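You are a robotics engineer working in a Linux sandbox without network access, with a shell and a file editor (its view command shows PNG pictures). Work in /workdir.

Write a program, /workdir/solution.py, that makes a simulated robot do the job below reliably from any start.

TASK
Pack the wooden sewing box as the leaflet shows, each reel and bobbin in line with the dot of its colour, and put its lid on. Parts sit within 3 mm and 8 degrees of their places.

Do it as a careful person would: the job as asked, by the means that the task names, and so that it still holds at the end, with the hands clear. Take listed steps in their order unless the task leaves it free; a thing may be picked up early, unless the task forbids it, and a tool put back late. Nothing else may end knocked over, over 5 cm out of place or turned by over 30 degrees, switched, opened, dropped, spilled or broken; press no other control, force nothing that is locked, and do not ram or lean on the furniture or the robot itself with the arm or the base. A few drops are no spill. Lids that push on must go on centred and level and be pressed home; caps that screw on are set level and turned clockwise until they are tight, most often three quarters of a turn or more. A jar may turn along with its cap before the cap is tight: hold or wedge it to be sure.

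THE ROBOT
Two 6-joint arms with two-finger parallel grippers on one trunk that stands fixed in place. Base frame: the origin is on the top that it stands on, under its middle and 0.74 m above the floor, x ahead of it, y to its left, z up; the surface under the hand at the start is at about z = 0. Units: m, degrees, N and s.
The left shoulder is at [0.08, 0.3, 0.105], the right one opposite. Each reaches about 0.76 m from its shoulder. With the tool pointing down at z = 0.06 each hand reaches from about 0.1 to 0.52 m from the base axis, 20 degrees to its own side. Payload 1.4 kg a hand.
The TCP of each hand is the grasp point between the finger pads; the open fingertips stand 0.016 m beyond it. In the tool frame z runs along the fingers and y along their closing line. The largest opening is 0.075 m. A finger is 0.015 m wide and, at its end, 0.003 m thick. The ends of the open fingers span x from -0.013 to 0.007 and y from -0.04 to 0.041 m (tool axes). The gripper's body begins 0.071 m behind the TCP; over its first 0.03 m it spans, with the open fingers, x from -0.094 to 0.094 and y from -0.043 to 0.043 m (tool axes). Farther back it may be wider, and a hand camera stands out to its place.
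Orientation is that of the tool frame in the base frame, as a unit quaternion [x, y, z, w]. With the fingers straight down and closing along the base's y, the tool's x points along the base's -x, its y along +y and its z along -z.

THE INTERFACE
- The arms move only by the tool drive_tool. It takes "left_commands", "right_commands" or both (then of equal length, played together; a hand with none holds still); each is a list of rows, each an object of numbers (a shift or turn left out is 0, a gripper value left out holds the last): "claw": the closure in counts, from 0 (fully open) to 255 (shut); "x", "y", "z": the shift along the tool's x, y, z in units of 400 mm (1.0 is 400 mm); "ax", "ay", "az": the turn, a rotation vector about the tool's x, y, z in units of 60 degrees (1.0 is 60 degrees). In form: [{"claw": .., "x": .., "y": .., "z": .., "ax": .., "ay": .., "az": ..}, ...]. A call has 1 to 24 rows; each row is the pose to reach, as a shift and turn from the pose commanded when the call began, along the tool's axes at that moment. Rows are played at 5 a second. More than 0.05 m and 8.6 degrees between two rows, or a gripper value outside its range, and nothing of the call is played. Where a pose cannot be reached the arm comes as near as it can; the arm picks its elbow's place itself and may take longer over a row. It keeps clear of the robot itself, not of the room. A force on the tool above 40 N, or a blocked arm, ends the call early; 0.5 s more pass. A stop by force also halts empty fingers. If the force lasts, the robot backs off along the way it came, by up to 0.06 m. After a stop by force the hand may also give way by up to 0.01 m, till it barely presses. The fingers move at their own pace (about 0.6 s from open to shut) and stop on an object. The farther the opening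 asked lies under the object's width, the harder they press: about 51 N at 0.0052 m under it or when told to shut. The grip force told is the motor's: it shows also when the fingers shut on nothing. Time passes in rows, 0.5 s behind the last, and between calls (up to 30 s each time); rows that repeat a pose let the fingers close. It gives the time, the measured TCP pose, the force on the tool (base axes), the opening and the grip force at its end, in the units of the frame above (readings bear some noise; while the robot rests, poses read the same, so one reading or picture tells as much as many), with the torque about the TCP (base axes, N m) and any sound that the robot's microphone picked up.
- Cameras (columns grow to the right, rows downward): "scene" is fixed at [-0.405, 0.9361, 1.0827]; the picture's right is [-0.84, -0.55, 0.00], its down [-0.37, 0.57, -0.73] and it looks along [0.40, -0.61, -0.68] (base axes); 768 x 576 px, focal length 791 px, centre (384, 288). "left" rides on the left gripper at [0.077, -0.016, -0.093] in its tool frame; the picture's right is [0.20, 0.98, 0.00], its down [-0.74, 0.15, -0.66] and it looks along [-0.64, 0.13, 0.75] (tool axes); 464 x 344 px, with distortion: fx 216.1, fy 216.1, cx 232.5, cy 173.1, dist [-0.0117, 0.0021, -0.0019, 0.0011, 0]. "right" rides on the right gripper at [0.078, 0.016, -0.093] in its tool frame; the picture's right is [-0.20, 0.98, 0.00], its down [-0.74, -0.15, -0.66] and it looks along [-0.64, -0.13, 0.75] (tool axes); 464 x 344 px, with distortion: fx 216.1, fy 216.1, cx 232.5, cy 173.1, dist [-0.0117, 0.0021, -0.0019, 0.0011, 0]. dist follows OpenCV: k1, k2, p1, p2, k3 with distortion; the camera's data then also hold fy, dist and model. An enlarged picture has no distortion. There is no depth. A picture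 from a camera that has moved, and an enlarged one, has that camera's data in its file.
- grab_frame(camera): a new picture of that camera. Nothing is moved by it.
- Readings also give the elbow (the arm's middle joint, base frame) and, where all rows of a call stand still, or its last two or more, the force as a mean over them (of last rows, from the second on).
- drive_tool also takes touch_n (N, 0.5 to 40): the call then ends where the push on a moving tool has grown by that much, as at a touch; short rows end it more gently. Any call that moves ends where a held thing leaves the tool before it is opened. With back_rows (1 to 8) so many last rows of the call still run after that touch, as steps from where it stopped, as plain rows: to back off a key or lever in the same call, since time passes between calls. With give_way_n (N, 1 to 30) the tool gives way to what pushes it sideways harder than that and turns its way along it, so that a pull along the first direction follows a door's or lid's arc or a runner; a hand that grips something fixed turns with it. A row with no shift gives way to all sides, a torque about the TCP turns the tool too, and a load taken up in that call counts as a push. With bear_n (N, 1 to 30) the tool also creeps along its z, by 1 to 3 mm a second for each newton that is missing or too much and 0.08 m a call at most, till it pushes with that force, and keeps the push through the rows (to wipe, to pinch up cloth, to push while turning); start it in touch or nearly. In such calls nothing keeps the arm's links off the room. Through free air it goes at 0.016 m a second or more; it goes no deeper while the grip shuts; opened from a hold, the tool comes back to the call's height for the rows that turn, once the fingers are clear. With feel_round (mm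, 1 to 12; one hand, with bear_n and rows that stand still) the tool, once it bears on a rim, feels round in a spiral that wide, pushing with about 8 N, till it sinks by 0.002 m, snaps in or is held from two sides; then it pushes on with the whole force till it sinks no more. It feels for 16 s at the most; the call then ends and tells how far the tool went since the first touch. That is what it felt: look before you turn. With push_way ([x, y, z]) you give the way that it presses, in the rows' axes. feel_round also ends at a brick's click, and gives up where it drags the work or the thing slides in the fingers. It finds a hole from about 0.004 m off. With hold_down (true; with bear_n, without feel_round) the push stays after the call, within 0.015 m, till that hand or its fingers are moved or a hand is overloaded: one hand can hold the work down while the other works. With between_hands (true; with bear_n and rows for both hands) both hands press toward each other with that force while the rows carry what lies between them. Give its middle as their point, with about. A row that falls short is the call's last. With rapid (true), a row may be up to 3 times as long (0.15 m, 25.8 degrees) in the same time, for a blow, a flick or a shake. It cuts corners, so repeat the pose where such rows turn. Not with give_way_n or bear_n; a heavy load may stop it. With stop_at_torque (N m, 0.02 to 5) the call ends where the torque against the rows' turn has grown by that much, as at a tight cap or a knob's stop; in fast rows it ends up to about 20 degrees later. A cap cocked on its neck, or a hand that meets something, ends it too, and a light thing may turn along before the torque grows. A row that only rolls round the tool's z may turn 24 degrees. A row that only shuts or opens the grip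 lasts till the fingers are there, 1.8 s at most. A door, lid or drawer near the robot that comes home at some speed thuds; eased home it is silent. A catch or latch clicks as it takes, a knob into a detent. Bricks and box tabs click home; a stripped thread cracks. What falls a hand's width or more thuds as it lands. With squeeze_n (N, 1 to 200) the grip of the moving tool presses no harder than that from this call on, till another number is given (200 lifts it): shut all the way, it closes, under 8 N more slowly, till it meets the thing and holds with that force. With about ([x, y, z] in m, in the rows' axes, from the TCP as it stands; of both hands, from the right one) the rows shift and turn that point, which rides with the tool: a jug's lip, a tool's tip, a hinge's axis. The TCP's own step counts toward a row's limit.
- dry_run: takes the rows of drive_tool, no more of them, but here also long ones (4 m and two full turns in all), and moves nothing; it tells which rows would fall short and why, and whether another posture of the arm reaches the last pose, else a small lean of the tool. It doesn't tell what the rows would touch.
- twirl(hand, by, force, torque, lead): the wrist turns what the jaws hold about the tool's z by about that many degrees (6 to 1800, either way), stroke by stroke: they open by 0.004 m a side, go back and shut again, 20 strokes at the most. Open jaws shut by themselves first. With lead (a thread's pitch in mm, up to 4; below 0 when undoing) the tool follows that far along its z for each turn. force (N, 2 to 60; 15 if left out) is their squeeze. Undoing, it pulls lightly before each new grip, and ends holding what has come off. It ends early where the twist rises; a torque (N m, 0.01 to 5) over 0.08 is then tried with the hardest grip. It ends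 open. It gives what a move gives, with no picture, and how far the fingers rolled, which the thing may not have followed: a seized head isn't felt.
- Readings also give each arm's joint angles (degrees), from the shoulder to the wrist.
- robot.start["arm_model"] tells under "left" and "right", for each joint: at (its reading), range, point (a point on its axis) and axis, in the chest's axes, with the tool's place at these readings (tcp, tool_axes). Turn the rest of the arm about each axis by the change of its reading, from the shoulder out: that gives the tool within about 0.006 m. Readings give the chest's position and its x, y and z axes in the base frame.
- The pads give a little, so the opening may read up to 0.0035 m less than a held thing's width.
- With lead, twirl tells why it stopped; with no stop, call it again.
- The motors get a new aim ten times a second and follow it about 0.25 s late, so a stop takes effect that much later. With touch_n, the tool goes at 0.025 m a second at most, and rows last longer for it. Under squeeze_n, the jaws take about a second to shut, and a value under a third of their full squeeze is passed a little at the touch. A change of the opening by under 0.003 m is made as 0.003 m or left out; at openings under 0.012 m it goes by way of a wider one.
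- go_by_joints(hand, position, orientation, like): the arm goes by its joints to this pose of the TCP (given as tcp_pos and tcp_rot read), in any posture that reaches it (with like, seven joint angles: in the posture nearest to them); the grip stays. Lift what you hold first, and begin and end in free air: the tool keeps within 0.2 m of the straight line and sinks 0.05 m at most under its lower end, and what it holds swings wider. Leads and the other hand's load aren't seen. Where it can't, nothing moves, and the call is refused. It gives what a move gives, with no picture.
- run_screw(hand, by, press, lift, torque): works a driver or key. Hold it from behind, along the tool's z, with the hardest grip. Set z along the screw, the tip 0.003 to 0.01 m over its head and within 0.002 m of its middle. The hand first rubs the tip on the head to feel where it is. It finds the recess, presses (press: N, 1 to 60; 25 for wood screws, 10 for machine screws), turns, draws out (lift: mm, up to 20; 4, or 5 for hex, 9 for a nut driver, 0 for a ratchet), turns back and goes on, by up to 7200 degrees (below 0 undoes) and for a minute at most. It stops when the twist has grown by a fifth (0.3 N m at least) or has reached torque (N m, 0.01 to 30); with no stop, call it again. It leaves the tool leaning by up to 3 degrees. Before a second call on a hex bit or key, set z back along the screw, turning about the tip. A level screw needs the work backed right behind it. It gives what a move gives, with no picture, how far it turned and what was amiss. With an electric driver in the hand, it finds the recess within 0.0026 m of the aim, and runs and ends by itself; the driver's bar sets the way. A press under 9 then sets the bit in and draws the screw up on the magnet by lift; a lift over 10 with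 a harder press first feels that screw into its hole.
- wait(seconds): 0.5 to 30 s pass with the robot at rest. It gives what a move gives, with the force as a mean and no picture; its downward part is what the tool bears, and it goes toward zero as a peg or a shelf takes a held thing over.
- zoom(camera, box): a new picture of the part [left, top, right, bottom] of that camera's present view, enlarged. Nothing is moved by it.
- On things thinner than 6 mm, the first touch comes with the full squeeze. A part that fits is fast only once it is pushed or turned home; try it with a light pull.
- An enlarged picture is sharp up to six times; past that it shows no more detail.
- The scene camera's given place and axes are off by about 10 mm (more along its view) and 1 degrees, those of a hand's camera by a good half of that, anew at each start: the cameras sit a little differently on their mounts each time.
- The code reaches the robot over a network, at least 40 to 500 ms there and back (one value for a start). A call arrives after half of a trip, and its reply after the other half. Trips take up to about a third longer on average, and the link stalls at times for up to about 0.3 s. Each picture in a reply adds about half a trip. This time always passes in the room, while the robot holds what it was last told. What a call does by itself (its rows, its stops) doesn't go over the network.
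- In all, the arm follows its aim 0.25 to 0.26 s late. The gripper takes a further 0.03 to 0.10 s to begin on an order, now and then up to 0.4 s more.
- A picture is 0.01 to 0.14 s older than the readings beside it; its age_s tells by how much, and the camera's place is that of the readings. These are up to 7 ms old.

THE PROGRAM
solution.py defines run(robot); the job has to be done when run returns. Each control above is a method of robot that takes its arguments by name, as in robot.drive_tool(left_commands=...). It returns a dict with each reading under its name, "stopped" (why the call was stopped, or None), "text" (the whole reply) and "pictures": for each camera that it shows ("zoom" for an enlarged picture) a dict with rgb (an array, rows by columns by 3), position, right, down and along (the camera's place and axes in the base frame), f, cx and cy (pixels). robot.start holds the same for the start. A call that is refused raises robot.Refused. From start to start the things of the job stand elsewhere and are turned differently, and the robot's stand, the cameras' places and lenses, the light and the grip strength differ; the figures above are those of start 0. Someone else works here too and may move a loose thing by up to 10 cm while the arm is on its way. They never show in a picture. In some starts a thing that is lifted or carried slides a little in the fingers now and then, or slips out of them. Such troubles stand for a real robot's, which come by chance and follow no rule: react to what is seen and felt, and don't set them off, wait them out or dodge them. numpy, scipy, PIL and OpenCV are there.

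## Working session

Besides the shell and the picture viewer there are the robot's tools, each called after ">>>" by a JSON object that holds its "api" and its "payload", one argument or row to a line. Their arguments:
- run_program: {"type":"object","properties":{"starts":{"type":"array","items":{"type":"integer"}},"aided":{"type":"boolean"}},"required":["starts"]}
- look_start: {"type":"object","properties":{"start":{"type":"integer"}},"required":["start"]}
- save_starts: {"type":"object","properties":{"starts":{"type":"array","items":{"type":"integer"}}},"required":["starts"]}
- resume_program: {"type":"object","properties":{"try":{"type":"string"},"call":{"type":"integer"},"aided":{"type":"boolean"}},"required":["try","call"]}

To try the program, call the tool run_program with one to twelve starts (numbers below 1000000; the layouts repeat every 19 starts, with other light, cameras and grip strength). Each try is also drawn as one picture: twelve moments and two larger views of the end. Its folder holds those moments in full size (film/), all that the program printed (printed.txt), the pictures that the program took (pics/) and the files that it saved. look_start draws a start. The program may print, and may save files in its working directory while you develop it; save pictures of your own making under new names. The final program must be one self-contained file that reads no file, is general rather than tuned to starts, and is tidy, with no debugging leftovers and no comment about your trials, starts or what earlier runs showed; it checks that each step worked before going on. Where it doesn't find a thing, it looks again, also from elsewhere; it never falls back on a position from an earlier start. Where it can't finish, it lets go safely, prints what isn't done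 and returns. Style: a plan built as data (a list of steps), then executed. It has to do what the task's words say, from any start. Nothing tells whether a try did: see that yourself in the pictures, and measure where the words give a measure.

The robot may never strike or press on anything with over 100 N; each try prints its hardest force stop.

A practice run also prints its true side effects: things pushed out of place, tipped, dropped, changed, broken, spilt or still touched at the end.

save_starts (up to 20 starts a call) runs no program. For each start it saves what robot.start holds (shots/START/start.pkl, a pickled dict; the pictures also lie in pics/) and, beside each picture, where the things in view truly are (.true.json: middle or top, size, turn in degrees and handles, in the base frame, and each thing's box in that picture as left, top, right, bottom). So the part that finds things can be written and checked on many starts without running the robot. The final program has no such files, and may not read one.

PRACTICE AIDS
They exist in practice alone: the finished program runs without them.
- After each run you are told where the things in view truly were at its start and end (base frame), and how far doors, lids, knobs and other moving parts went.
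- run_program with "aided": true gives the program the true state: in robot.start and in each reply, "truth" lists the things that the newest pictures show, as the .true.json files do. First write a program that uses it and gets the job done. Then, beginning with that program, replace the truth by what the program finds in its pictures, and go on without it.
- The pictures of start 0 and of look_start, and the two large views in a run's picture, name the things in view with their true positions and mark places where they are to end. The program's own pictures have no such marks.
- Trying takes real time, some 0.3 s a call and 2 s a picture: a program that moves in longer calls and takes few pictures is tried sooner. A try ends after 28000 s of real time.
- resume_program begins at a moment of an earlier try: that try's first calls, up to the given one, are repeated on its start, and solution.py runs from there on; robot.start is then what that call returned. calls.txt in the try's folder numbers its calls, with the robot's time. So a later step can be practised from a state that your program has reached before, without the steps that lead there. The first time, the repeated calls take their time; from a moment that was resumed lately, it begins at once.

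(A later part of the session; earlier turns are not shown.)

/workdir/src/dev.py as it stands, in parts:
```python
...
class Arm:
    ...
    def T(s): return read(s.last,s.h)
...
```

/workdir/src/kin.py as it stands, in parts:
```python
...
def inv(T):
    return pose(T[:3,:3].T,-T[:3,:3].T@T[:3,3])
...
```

```bash
cd /workdir; head -100 runs/004_start5/printed.txt; ls runs/004_start5 .
```

```text
/workdir/runs/004_start5
time: 1.1
left_tcp_pos: [0.3297, 0.1992, 0.1292]
left_tcp_rot: [0.171, 0.982, -0.016, 0.083]
left_contact_force: [3.0, -0.6, 0.2]
left_torque: [-0.03, 0.04, -0.02]
left_opening: 0.0751
left_gripper_force: 0.1
left_joint angles: [20.4, 4.0, 0.0, 98.6, 67.7, 89.9, 0.6]
left_elbow: [0.0959, 0.287, 0.368]
right_tcp_pos: [0.396, -0.297, 0.1211]
right_tcp_rot: [0.001, 1.0, 0.002, -0.02]
right_contact_force: [1.1, 0.0, 0.9]
right_torque: [-0.03, 0.0, 0.01]
right_opening: 0.0751
right_gripper_force: 0.0
right_joint angles: [0.3, 26.6, 0.0, 73.0, 82.7, 89.8, 0.4]
right_elbow: [0.198, -0.299, 0.341]
chest position: [0.0001, 0.0001, 0.1051]
chest axes: [[1.0, 0.0, 0.0], [0.0, 1.0, 0.0], [0.0, 0.0, 1.0]]
[-0.3  -0.8  -0.8  -0.05  0.28 -0.11  0.14 -0.13 -0.31] 1.3890395164489746
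time: 2.4
left_tcp_pos: [0.3296, 0.1991, 0.1291]
left_tcp_rot: [0.171, 0.982, -0.016, 0.082]
left_contact_force: [1.0, -0.2, -0.6]
left_torque: [-0.02, -0.01, 0.0]
left_opening: 0.0751
left_gripper_force: 0.1
left_joint angles: [20.3, 4.1, 0.0, 98.6, 67.7, 89.9, 0.6]
left_elbow: [0.0959, 0.287, 0.368]
right_tcp_pos: [0.2507, -0.2988, 0.1295]
right_tcp_rot: [-0.001, 1.0, 0.001, -0.003]
right_contact_force: [1.2, -0.1, 0.8]
right_torque: [-0.01, 0.02, 0.05]
right_opening: 0.0751
right_gripper_force: 0.1
right_joint angles: [0.2, -7.8, 0.0, 110.9, 77.2, 89.9, 0.2]
right_elbow: [0.0441, -0.3001, 0.367]
chest position: [0.0001, 0.0001, 0.1051]
chest axes: [[1.0, -0.0001, 0.0], [0.0001, 1.0, 0.0], [0.0, 0.0, 1.0]]
[ 0.7   1.2  -0.5   0.23  0.47 -0.22  0.1   0.12  0.12]
0 1 [-0.1 -0.1 -1.1] [ 0.03  0.17  0.08  0.18 -0.16 -0.22] [-0.5, 1.3, 0.3] 3.2 0.7
0 2 [-0.2 -0.4 -1.1] [-0.09 -0.04  0.29  0.16 -0.14 -0.35] [-0.7, -0.1, -0.4] 4.1 0.61
0 3 [ 0.7 -0.6 -0.5] [-0.17 -0.26  0.39  0.05 -0.1  -0.29] [-1.5, 0.7, -0.1] 5.0 0.67
0 4 [ 1.4 -0.7 -0.5] [-0.19 -0.3   0.44  0.05 -0.08 -0.44] [0.0, 1.1, 0.1] 5.8 0.69
0 5 [ 3.3 -0.6 -0.1] [-0.07 -0.25  0.29  0.02 -0.19 -0.33] [-2.9, 0.3, -2.6] 6.7 0.97
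0 6 [ 4.5 -0.9 -0.1] [-0.12 -0.19  0.23  0.01 -0.2  -0.25] [-1.8, 0.5, -1.2] 7.5 0.71
0 8 [ 6.9 -2.   0.2] [-0.3  -0.13  0.1  -0.02 -0.15 -0.32] [-2.2, 0.6, -1.3] 8.5 0.84
0 10 [ 8.5 -1.1 -0.2] [-0.17 -0.28  0.35 -0.13 -0.18 -0.18] [-1.2, 0.6, 0.4] 9.4 0.63
0 9 [ 8.5 -1.3 -0.2] [-0.21 -0.04  0.09 -0.09 -0.06 -0.21] [-1.1, 0.3, 0.0] 10.2 0.64
0 8 [ 8.3 -1.2  0.1] [-0.14  0.12 -0.15 -0.   -0.07 -0.14] [2.1, 0.1, 1.6] 11.1 0.63
0 7 [ 7.7 -1.2 -0.6] [-0.1   0.3  -0.19 -0.03 -0.1  -0.11] [1.1, -0.6, -0.1] 12.0 0.77
0 6 [ 7.5 -1.6 -0.5] [-0.13  0.5  -0.43  0.01 -0.1  -0.02] [0.3, 0.0, 0.7] 12.8 0.66
0 5 [ 6.2 -1.2 -0.2] [-0.08  0.41 -0.4   0.07 -0.11  0.02] [0.9, -0.4, 0.4] 13.7 0.7
0 4 [ 4.2 -1.  -1. ] [-0.09  0.39 -0.2   0.11 -0.15  0.01] [1.2, -0.3, 0.1] 14.6 0.69
0 2 [ 2.6 -0.9 -0.4] [ 0.01  0.35 -0.28  0.1  -0.26  0.1 ] [1.0, -0.2, 1.2] 15.4 0.66
0 0 [ 0.7 -0.2 -1. ] [ 0.09  0.43 -0.24  0.1  -0.18  0.19] [1.1, -0.3, 2.1] 16.3 0.68
0 -2 [-1.3 -0.5 -0.8] [ 0.03  0.46 -0.3   0.15 -0.17  0.13] [1.4, -0.8, 1.0] 17.1 0.82
0 -4 [-3.  -0.1 -0.2] [ 0.13  0.49 -0.47  0.28 -0.19  0.23] [1.0, 0.8, 0.3] 18.0 0.62
0 0 [-1.9  0.  -0.2] [ 0.01 -0.23  0.3   0.1  -0.25 -0.01] [-0.7, 0.4, -0.6] 18.9 0.61
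1 1 [-2.   0.7  0.1] [-0.03 -0.23  0.23  0.17 -0.23 -0.17] [-2.4, -0.2, -1.2] 19.7 0.61
1 2 [-2.   0.8  0.1] [-0.19 -0.16  0.15  0.18 -0.2  -0.32] [-0.3, 0.0, -0.5] 20.6 0.64
1 3 [-1.9  1.   0.1] [-0.42 -0.06  0.05  0.21 -0.07 -0.31] [-2.5, 1.9, -1.8] 21.4 0.98
1 4 [-1.5  2.4 -0.1] [-0.31 -0.02  0.04  0.16 -0.08 -0.31] [0.3, -0.6, -0.4] 22.3 1.08
1 5 [-1.3  3.6 -0.1] [-0.25  0.01  0.02  0.16 -0.08 -0.37] [2.2, -1.0, 1.5] 23.2 0.71
1 6 [-0.6  4.6 -0.1] [-0.2   0.15 -0.14  0.17 -0.09 -0.32] [-0.3, -0.5, 0.3] 24.1 0.76
1 8 [-0.3  6.1 -0.1] [-0.34  0.26 -0.26  0.2   0.05 -0.45] [0.7, -0.8, 1.0] 24.9 0.69
1 10 [-0.7  8.  -0.8] [-0.43  0.42 -0.26  0.3   0.14 -0.54] [1.2, -1.0, -0.1] 25.8 0.75
1 9 [-0.7  7.9 -0.9] [-0.26  0.36 -0.17  0.27  0.12 -0.38] [0.5, -0.4, -0.4] 26.7 0.61
1 8 [-0.8  7.5 -0.8] [-0.12  0.16  0.01  0.15 -0.01 -0.12] [0.7, -0.1, 0.4] 27.5 0.76
1 7 [-0.7  7.  -0.9] [-0.02  0.26 -0.06  0.24 -0.06  0.09] [0.1, -0.2, -0.7] 28.4 0.64
1 6 [-0.8  6.7 -0.9] [ 0.1   0.19  0.01  0.24 -0.08  0.2 ] [-0.3, 1.3, -1.1] 29.3 0.73
1 5 [-1.   6.6 -0.8] [ 0.26 -0.03  0.21  0.13 -0.07  0.14] [2.8, -1.2, 1.3] 30.3 1.16
1 4 [-1.6  4.7 -0.9] [ 0.04  0.02  0.19  0.23 -0.07  0.15] [-0.7, 0.3, -0.5] 31.2 0.88
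1 2 [-2.   2.6 -0.9] [ 0.05 -0.18  0.4   0.08 -0.17  0.15] [0.4, 1.1, -0.4] 32.0 0.72
1 0 [-1.2  0.9  0. ] [ 0.13 -0.24  0.26  0.06 -0.15  0.24] [-0.7, 0.5, -0.5] 33.0 0.89
1 -2 [-1.4 -1.5 -0.1] [ 0.11 -0.27  0.31  0.01 -0.26  0.21] [-0.4, 0.7, -0.5] 33.9 0.67
1 -4 [-2.1 -4.   0. ] [-0.03 -0.38  0.4   0.03 -0.23  0.07] [-1.9, 1.2, -1.0] 34.7 0.66
1 0 [-1.3 -1.8  0. ] [-0.28 -0.08  0.08  0.05 -0.18 -0.29] [-2.1, 0.5, -1.2] 35.6 0.71
2 1 [-1.3 -1.9  0. ] [-0.3  -0.08  0.31 -0.18 -0.18 -0.31] [-0.3, 0.5, -0.6] 36.5 0.63
2 2 [-0.3 -1.1  1.8] [-0.1  -0.03  0.08 -0.11 -0.19 -0.11] [-0.9, 0.0, -1.0] 37.3 0.67
2 3 [-0.7 -1.   2.1] [-0.1  -0.02  0.23 -0.15 -0.21 -0.11] [-1.6, 0.5, -0.8] 38.2 0.99
2 4 [-0.3 -1.9  3.6] [-0.25 -0.08  0.17 -0.27 -0.14 -0.26] [-0.1, 0.0, -1.4] 39.1 1.0
2 5 [-0.5 -1.5  4. ] [-0.17 -0.05  0.28 -0.29 -0.17 -0.3 ] [-0.9, 0.0, -0.8] 40.0 0.89
2 6 [-0.7 -1.2  5.6] [-0.14 -0.11  0.21 -0.16 -0.18 -0.16] [-1.4, -0.6, -1.0] 41.0 0.82
2 8 [-0.1 -1.1  6.9] [-0.09 -0.    0.25 -0.31 -0.19 -0.1 ] [-0.8, -0.4, 1.2] 41.9 0.88
2 10 [-0.5 -0.9  9. ] [-0.08 -0.1   0.34 -0.29 -0.19 -0.09] [-0.1, -1.5, 0.7] 42.7 1.08
2 9 [-0.6 -1.2  8.9] [-0.14 -0.09  0.12 -0.09 -0.18 -0.15] [-0.5, 0.9, -0.1] 43.6 1.31
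2 8 [-0.6 -1.2  8.9] [-0.14 -0.07 -0.13  0.14 -0.18 -0.15] [-0.1, -0.9, 0.1] 44.5 1.13
2 7 [-0.5 -1.3  8.6] [-0.15 -0.04 -0.32  0.3  -0.18 -0.16] [-0.4, -0.7, 0.6] 45.3 1.11
2 6 [-0.3 -1.5  7.3] [-0.17  0.01 -0.31  0.24 -0.18 -0.18] [0.1, -1.1, 0.9] 46.2 1.12
2 5 [-0.5 -1.3  6.1] [-0.15 -0.05 -0.2   0.19 -0.18 -0.16] [-0.2, 0.3, 1.5] 47.3 0.98
2 4 [-0.5 -1.3  6.1] [-0.14  0.07 -0.55  0.54 -0.2  -0.15] [0.0, 0.9, 0.7] 48.1 0.67
2 2 [-1.2 -1.8  2.8] [-0.37 -0.13 -0.04  0.14 -0.05 -0.14] [1.5, -1.9, 0.4] 49.0 0.94
2 0 [-0.7 -1.2  0.9] [-0.13  0.   -0.21  0.26 -0.2  -0.15] [2.3, -1.5, 1.7] 49.9 0.69
2 -2 [-0.7 -1.  -0.6] [-0.08  0.09 -0.42  0.49 -0.23 -0.1 ] [0.4, -0.5, 0.9] 50.8 0.96
2 -4 [-0.9 -1.  -2.3] [-0.1   0.05 -0.44  0.55 -0.23 -0.12] [0.4, 0.1, 0.6] 51.6 1.02
2 0 [-1.  -1.1 -1.2] [-0.12  0.03  0.24 -0.11 -0.23 -0.14] [1.9, -0.5, -0.2] 52.5 0.91
[-0.9  -1.2  -1.4  -0.13  0.06  0.26 -0.15 -0.22 -0.15]
1 [ 1.14  1.5   1.12  0.26 -0.63  0.79 -0.73  0.02 -0.29] None [0.4, 0.7, -0.2] 4.12 0.56 0.46
.:
pics
runs
shots
solution.py
src
start0
t.py
v

runs/004_start5:
cal1.pkl
calls.txt
film
film.png
pics
printed.txt
solution.py
```

```bash
cd /workdir; cat > src/vw.py <<'E'
import numpy as np, cv2
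from PIL import Image
def mont(ims,name,cols=2,scale=1.0):
    ims=[np.asarray(i) for i in ims]
    if scale!=1: ims=[cv2.resize(i,None,fx=scale,fy=scale,interpolation=cv2.INTER_AREA if scale<1 else cv2.INTER_CUBIC) for i in ims]
    h=max(i.shape[0] for i in ims);w=max(i.shape[1] for i in ims)
    W=np.zeros((h*((len(ims)+cols-1)//cols),w*cols,3),np.uint8)
    for k,i in enumerate(ims):
        if i.ndim==2: i=np.dstack([i]*3)
        W[(k//cols)*h:(k//cols)*h+i.shape[0],(k%cols)*w:(k%cols)*w+i.shape[1]]=i[...,:3]
    Image.fromarray(W).save('/workdir/v/'+name+'.png')
E
python3 -c "
import sys;sys.path.insert(0,'src')
from vw import *
import pickle
o=pickle.load(open('runs/004_start5/cal1.pkl','rb'))
print({k:(v if k!='rgb' else v.shape) for k,v in o[0]['z'].items()})
mont([x['pic']['rgb'] for x in o[:9]],'a',3)
mont([x['scene']['rgb'] for x in o[:8]],'b',3,0.66)
mont([x['z']['rgb'] for x in o[:2]],'c',2)
"
```

```text
{'position': array([0.3803, 0.1428, 0.2157]), 'right': array([ 0.9769,  0.2009, -0.0736]), 'down': array([ 0.1608, -0.4621,  0.8722]), 'along': array([ 0.1412, -0.8638, -0.4837]), 'f': 212.3, 'cx': 233.4, 'cy': 173.7, 'age_s': 0.138, 'rgb': (348, 464, 3)}
```

View /workdir/v/a.png

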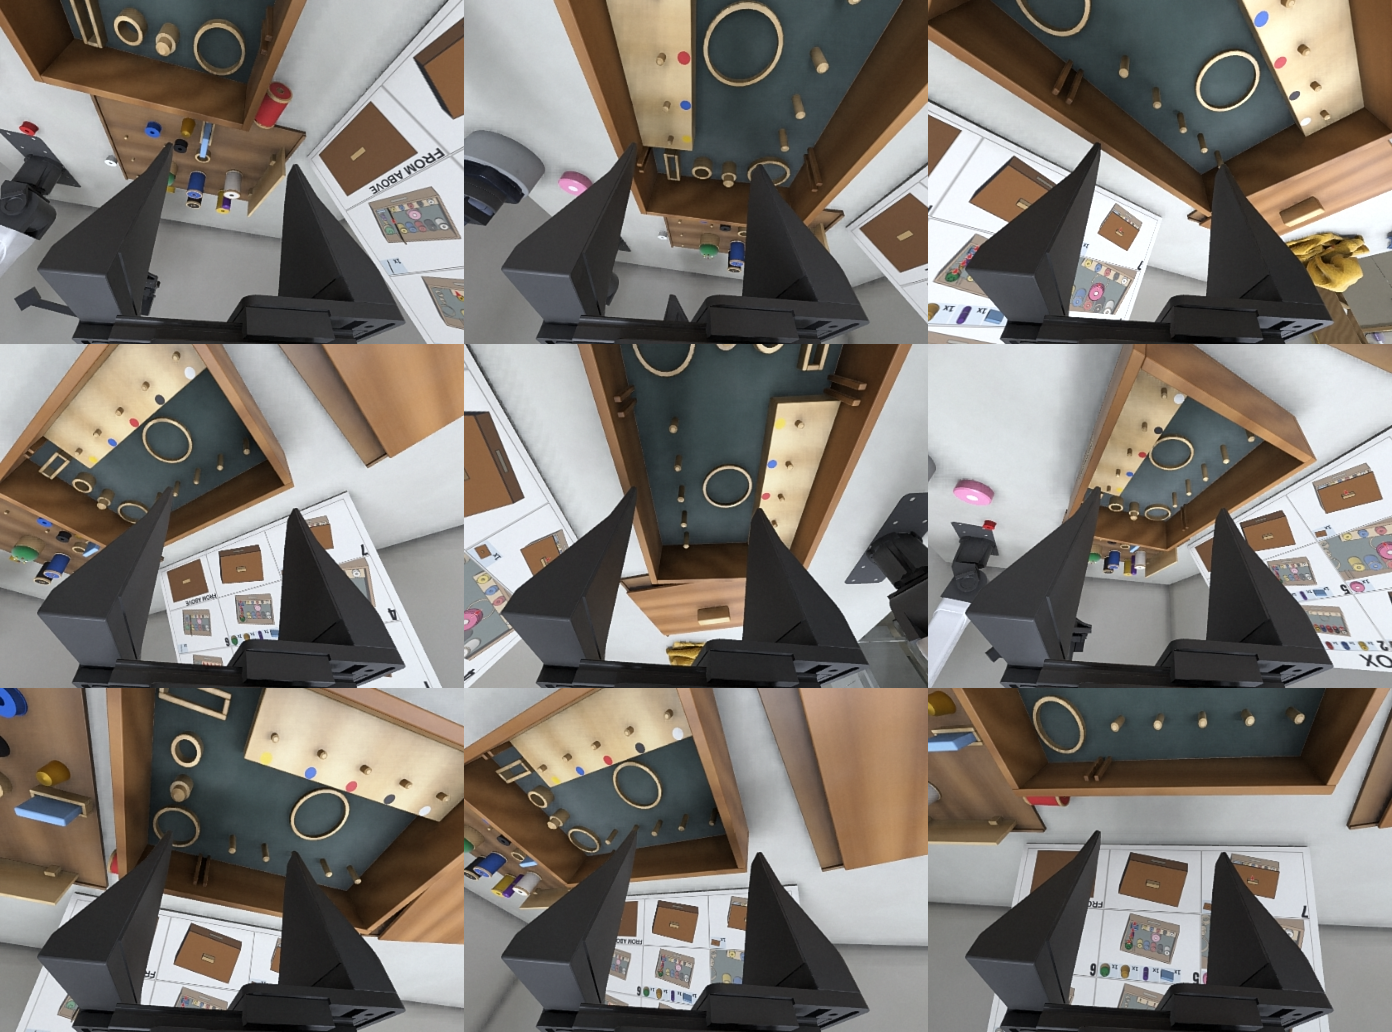

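View /workdir/v/b.png

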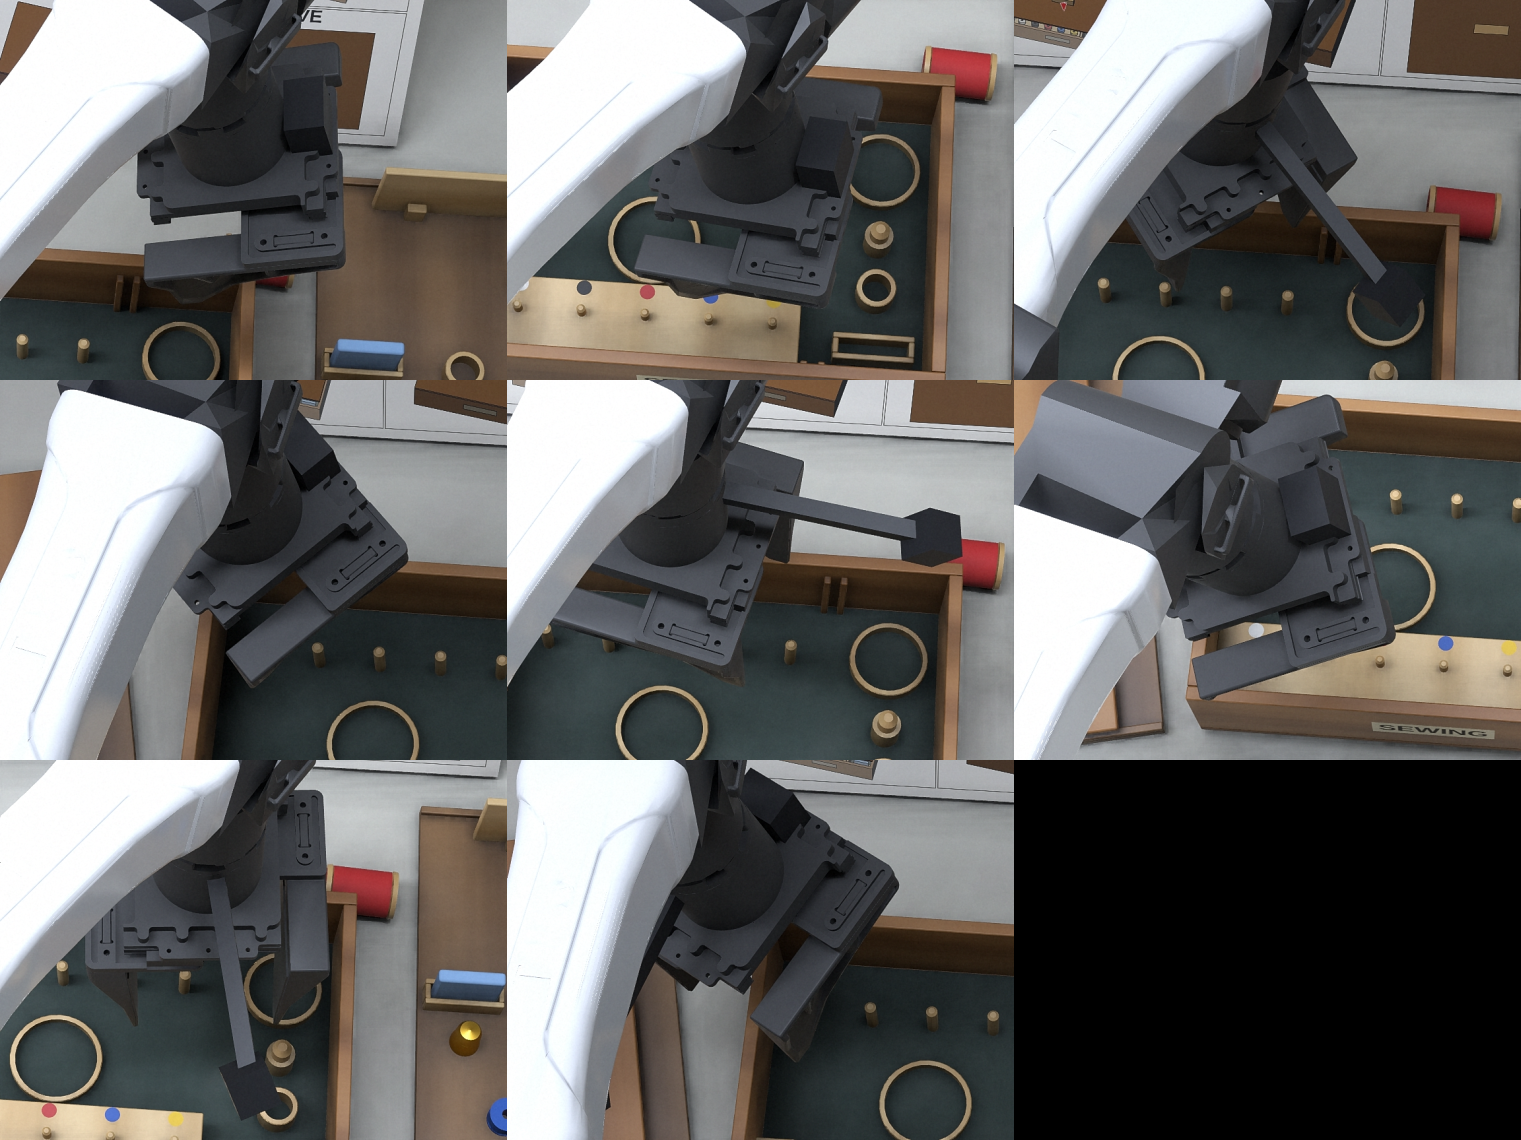

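View /workdir/v/c.png

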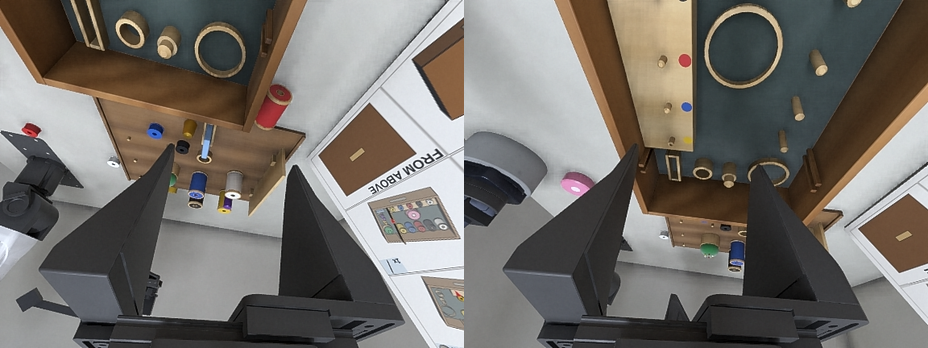

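```bash
cd /workdir
cat > t.py <<'E'
import sys,json; sys.path.insert(0,'src')
from kin import *
import cv2
np.set_printoptions(precision=4,suppress=True,linewidth=150)
c=json.load(open('runs/003_start5/pics/012_zoom.json'))
K=np.array([[c['f'],0,c['cx']],[0,c['f'],c['cy']],[0,0,1]])
P=np.array([[-.138,.095,.068],[.138,.095,.068],[.138,-.095,.068],[-.138,-.095,.068],[-.138,-.095,0],[.138,-.095,0]])
U=np.array([(84,43),(725,87),(710,513),(31,467),(52,507),(695,551)],float)
_,r,t=cv2.solvePnP(P,U,K,None,flags=cv2.SOLVEPNP_SQPNP);R=cv2.Rodrigues(r)[0];o=(-R.T@t).ravel();print(o, cv2.projectPoints(P,r,t,K,None)[0].reshape(-1,2)-U)
def bp(u,v,z):
    d=R.T@np.linalg.inv(K)@[u,v,1];return o+d*(z-o[2])/d[2]
for n,u,v in [('floorTL',113,116),('floorTR',693,154),('peg1b',154,194),('peg1t',151,173),('peg5b',488,216),('peg5t',489,197),('ring',311,312),('pinring',623,216),('thimbt',622,296),('thimbb',619,320),('sock',617,378),('slotTL',557,440),('slotBR',669,481),('shelfTL',78,360),('shelfTR',513,389),('dot1',127,372),('dot5',476,397),('pin1',122,402),('pin5',474,425),('g1',539,105),('g2',563,106),('in',100,61)]:
    print(n,*[bp(u,v,z) for z in (0.008,0.02,0.03,0.055,.068)])
E
python3 t.py
```

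```text
[ 0.034  -0.3581  1.0521] [[ 0.7307 -1.2396]
 [-0.3794 -2.1558]
 [ 0.4726  0.0411]
 [ 0.1997 -0.4719]
 [ 1.5538  1.9882]
 [-2.5411  1.8069]]
floorTL [-0.1316  0.0869  0.008 ] [-0.1297  0.0817  0.02  ] [-0.1281  0.0775  0.03  ] [-0.1241  0.0668  0.055 ] [-0.122   0.0613  0.068 ]
floorTR [0.1311 0.0874 0.008 ] [0.13   0.0823 0.02  ] [0.1291 0.078  0.03  ] [0.1267 0.0674 0.055 ] [0.1255 0.0618 0.068 ]
peg1b [-0.1091  0.0504  0.008 ] [-0.1075  0.0458  0.02  ] [-0.1061  0.0418  0.03  ] [-0.1027  0.0321  0.055 ] [-0.1009  0.027   0.068 ]
peg1t [-0.1115  0.0604  0.008 ] [-0.1099  0.0556  0.02  ] [-0.1085  0.0516  0.03  ] [-0.105   0.0416  0.055 ] [-0.1032  0.0364  0.068 ]
peg5b [0.0406 0.0507 0.008 ] [0.0405 0.046  0.02  ] [0.0404 0.0421 0.03  ] [0.0403 0.0323 0.055 ] [0.0402 0.0273 0.068 ]
peg5t [0.0405 0.0599 0.008 ] [0.0404 0.0551 0.02  ] [0.0403 0.0511 0.03  ] [0.0402 0.0411 0.055 ] [0.0401 0.0359 0.068 ]
ring [-0.0344 -0.0002  0.008 ] [-0.0336 -0.0043  0.02  ] [-0.033  -0.0077  0.03  ] [-0.0313 -0.0163  0.055 ] [-0.0305 -0.0207  0.068 ]
pinring [0.1008 0.0551 0.008 ] [0.1001 0.0504 0.02  ] [0.0994 0.0464 0.03  ] [0.0978 0.0365 0.055 ] [0.097  0.0314 0.068 ]
thimbt [0.1021 0.0172 0.008 ] [0.1013 0.0128 0.02  ] [0.1006 0.0092 0.03  ] [0.099  0.0003 0.055 ] [ 0.0981 -0.0044  0.068 ]
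thimbb [0.1012 0.0058 0.008 ] [0.1005 0.0017 0.02  ] [ 0.0998 -0.0018  0.03  ] [ 0.0982 -0.0105  0.055 ] [ 0.0974 -0.0151  0.068 ]
sock [ 0.1015 -0.021   0.008 ] [ 0.1008 -0.0249  0.02  ] [ 0.1001 -0.0281  0.03  ] [ 0.0985 -0.0362  0.055 ] [ 0.0977 -0.0404  0.068 ]
slotTL [ 0.0768 -0.051   0.008 ] [ 0.0763 -0.0546  0.02  ] [ 0.0759 -0.0575  0.03  ] [ 0.0749 -0.0649  0.055 ] [ 0.0744 -0.0687  0.068 ]
slotBR [ 0.126 -0.066  0.008] [ 0.1249 -0.0693  0.02  ] [ 0.1241 -0.0721  0.03  ] [ 0.1219 -0.0791  0.055 ] [ 0.1207 -0.0828  0.068 ]
shelfTL [-0.134  -0.0296  0.008 ] [-0.1321 -0.0334  0.02  ] [-0.1304 -0.0365  0.03  ] [-0.1264 -0.0444  0.055 ] [-0.1243 -0.0485  0.068 ]
shelfTR [ 0.0564 -0.0293  0.008 ] [ 0.0562 -0.0331  0.02  ] [ 0.056  -0.0362  0.03  ] [ 0.0554 -0.0441  0.055 ] [ 0.0551 -0.0482  0.068 ]
dot1 [-0.1121 -0.0335  0.008 ] [-0.1104 -0.0373  0.02  ] [-0.109  -0.0404  0.03  ] [-0.1055 -0.0482  0.055 ] [-0.1037 -0.0522  0.068 ]
dot5 [ 0.0406 -0.0341  0.008 ] [ 0.0405 -0.0378  0.02  ] [ 0.0404 -0.0409  0.03  ] [ 0.0403 -0.0487  0.055 ] [ 0.0402 -0.0527  0.068 ]
pin1 [-0.1128 -0.0473  0.008 ] [-0.1111 -0.0509  0.02  ] [-0.1097 -0.0539  0.03  ] [-0.1061 -0.0613  0.055 ] [-0.1043 -0.0652  0.068 ]
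pin5 [ 0.0405 -0.0468  0.008 ] [ 0.0404 -0.0504  0.02  ] [ 0.0404 -0.0534  0.03  ] [ 0.0402 -0.0609  0.055 ] [ 0.0401 -0.0647  0.068 ]
g1 [0.0604 0.1064 0.008 ] [0.0601 0.1011 0.02  ] [0.0598 0.0966 0.03  ] [0.0592 0.0855 0.055 ] [0.0589 0.0797 0.068 ]
g2 [0.0713 0.1067 0.008 ] [0.0709 0.1014 0.02  ] [0.0705 0.0969 0.03  ] [0.0696 0.0858 0.055 ] [0.0692 0.08   0.068 ]
in [-0.1405  0.1136  0.008 ] [-0.1385  0.1081  0.02  ] [-0.1368  0.1036  0.03  ] [-0.1326  0.0923  0.055 ] [-0.1304  0.0864  0.068 ]
```

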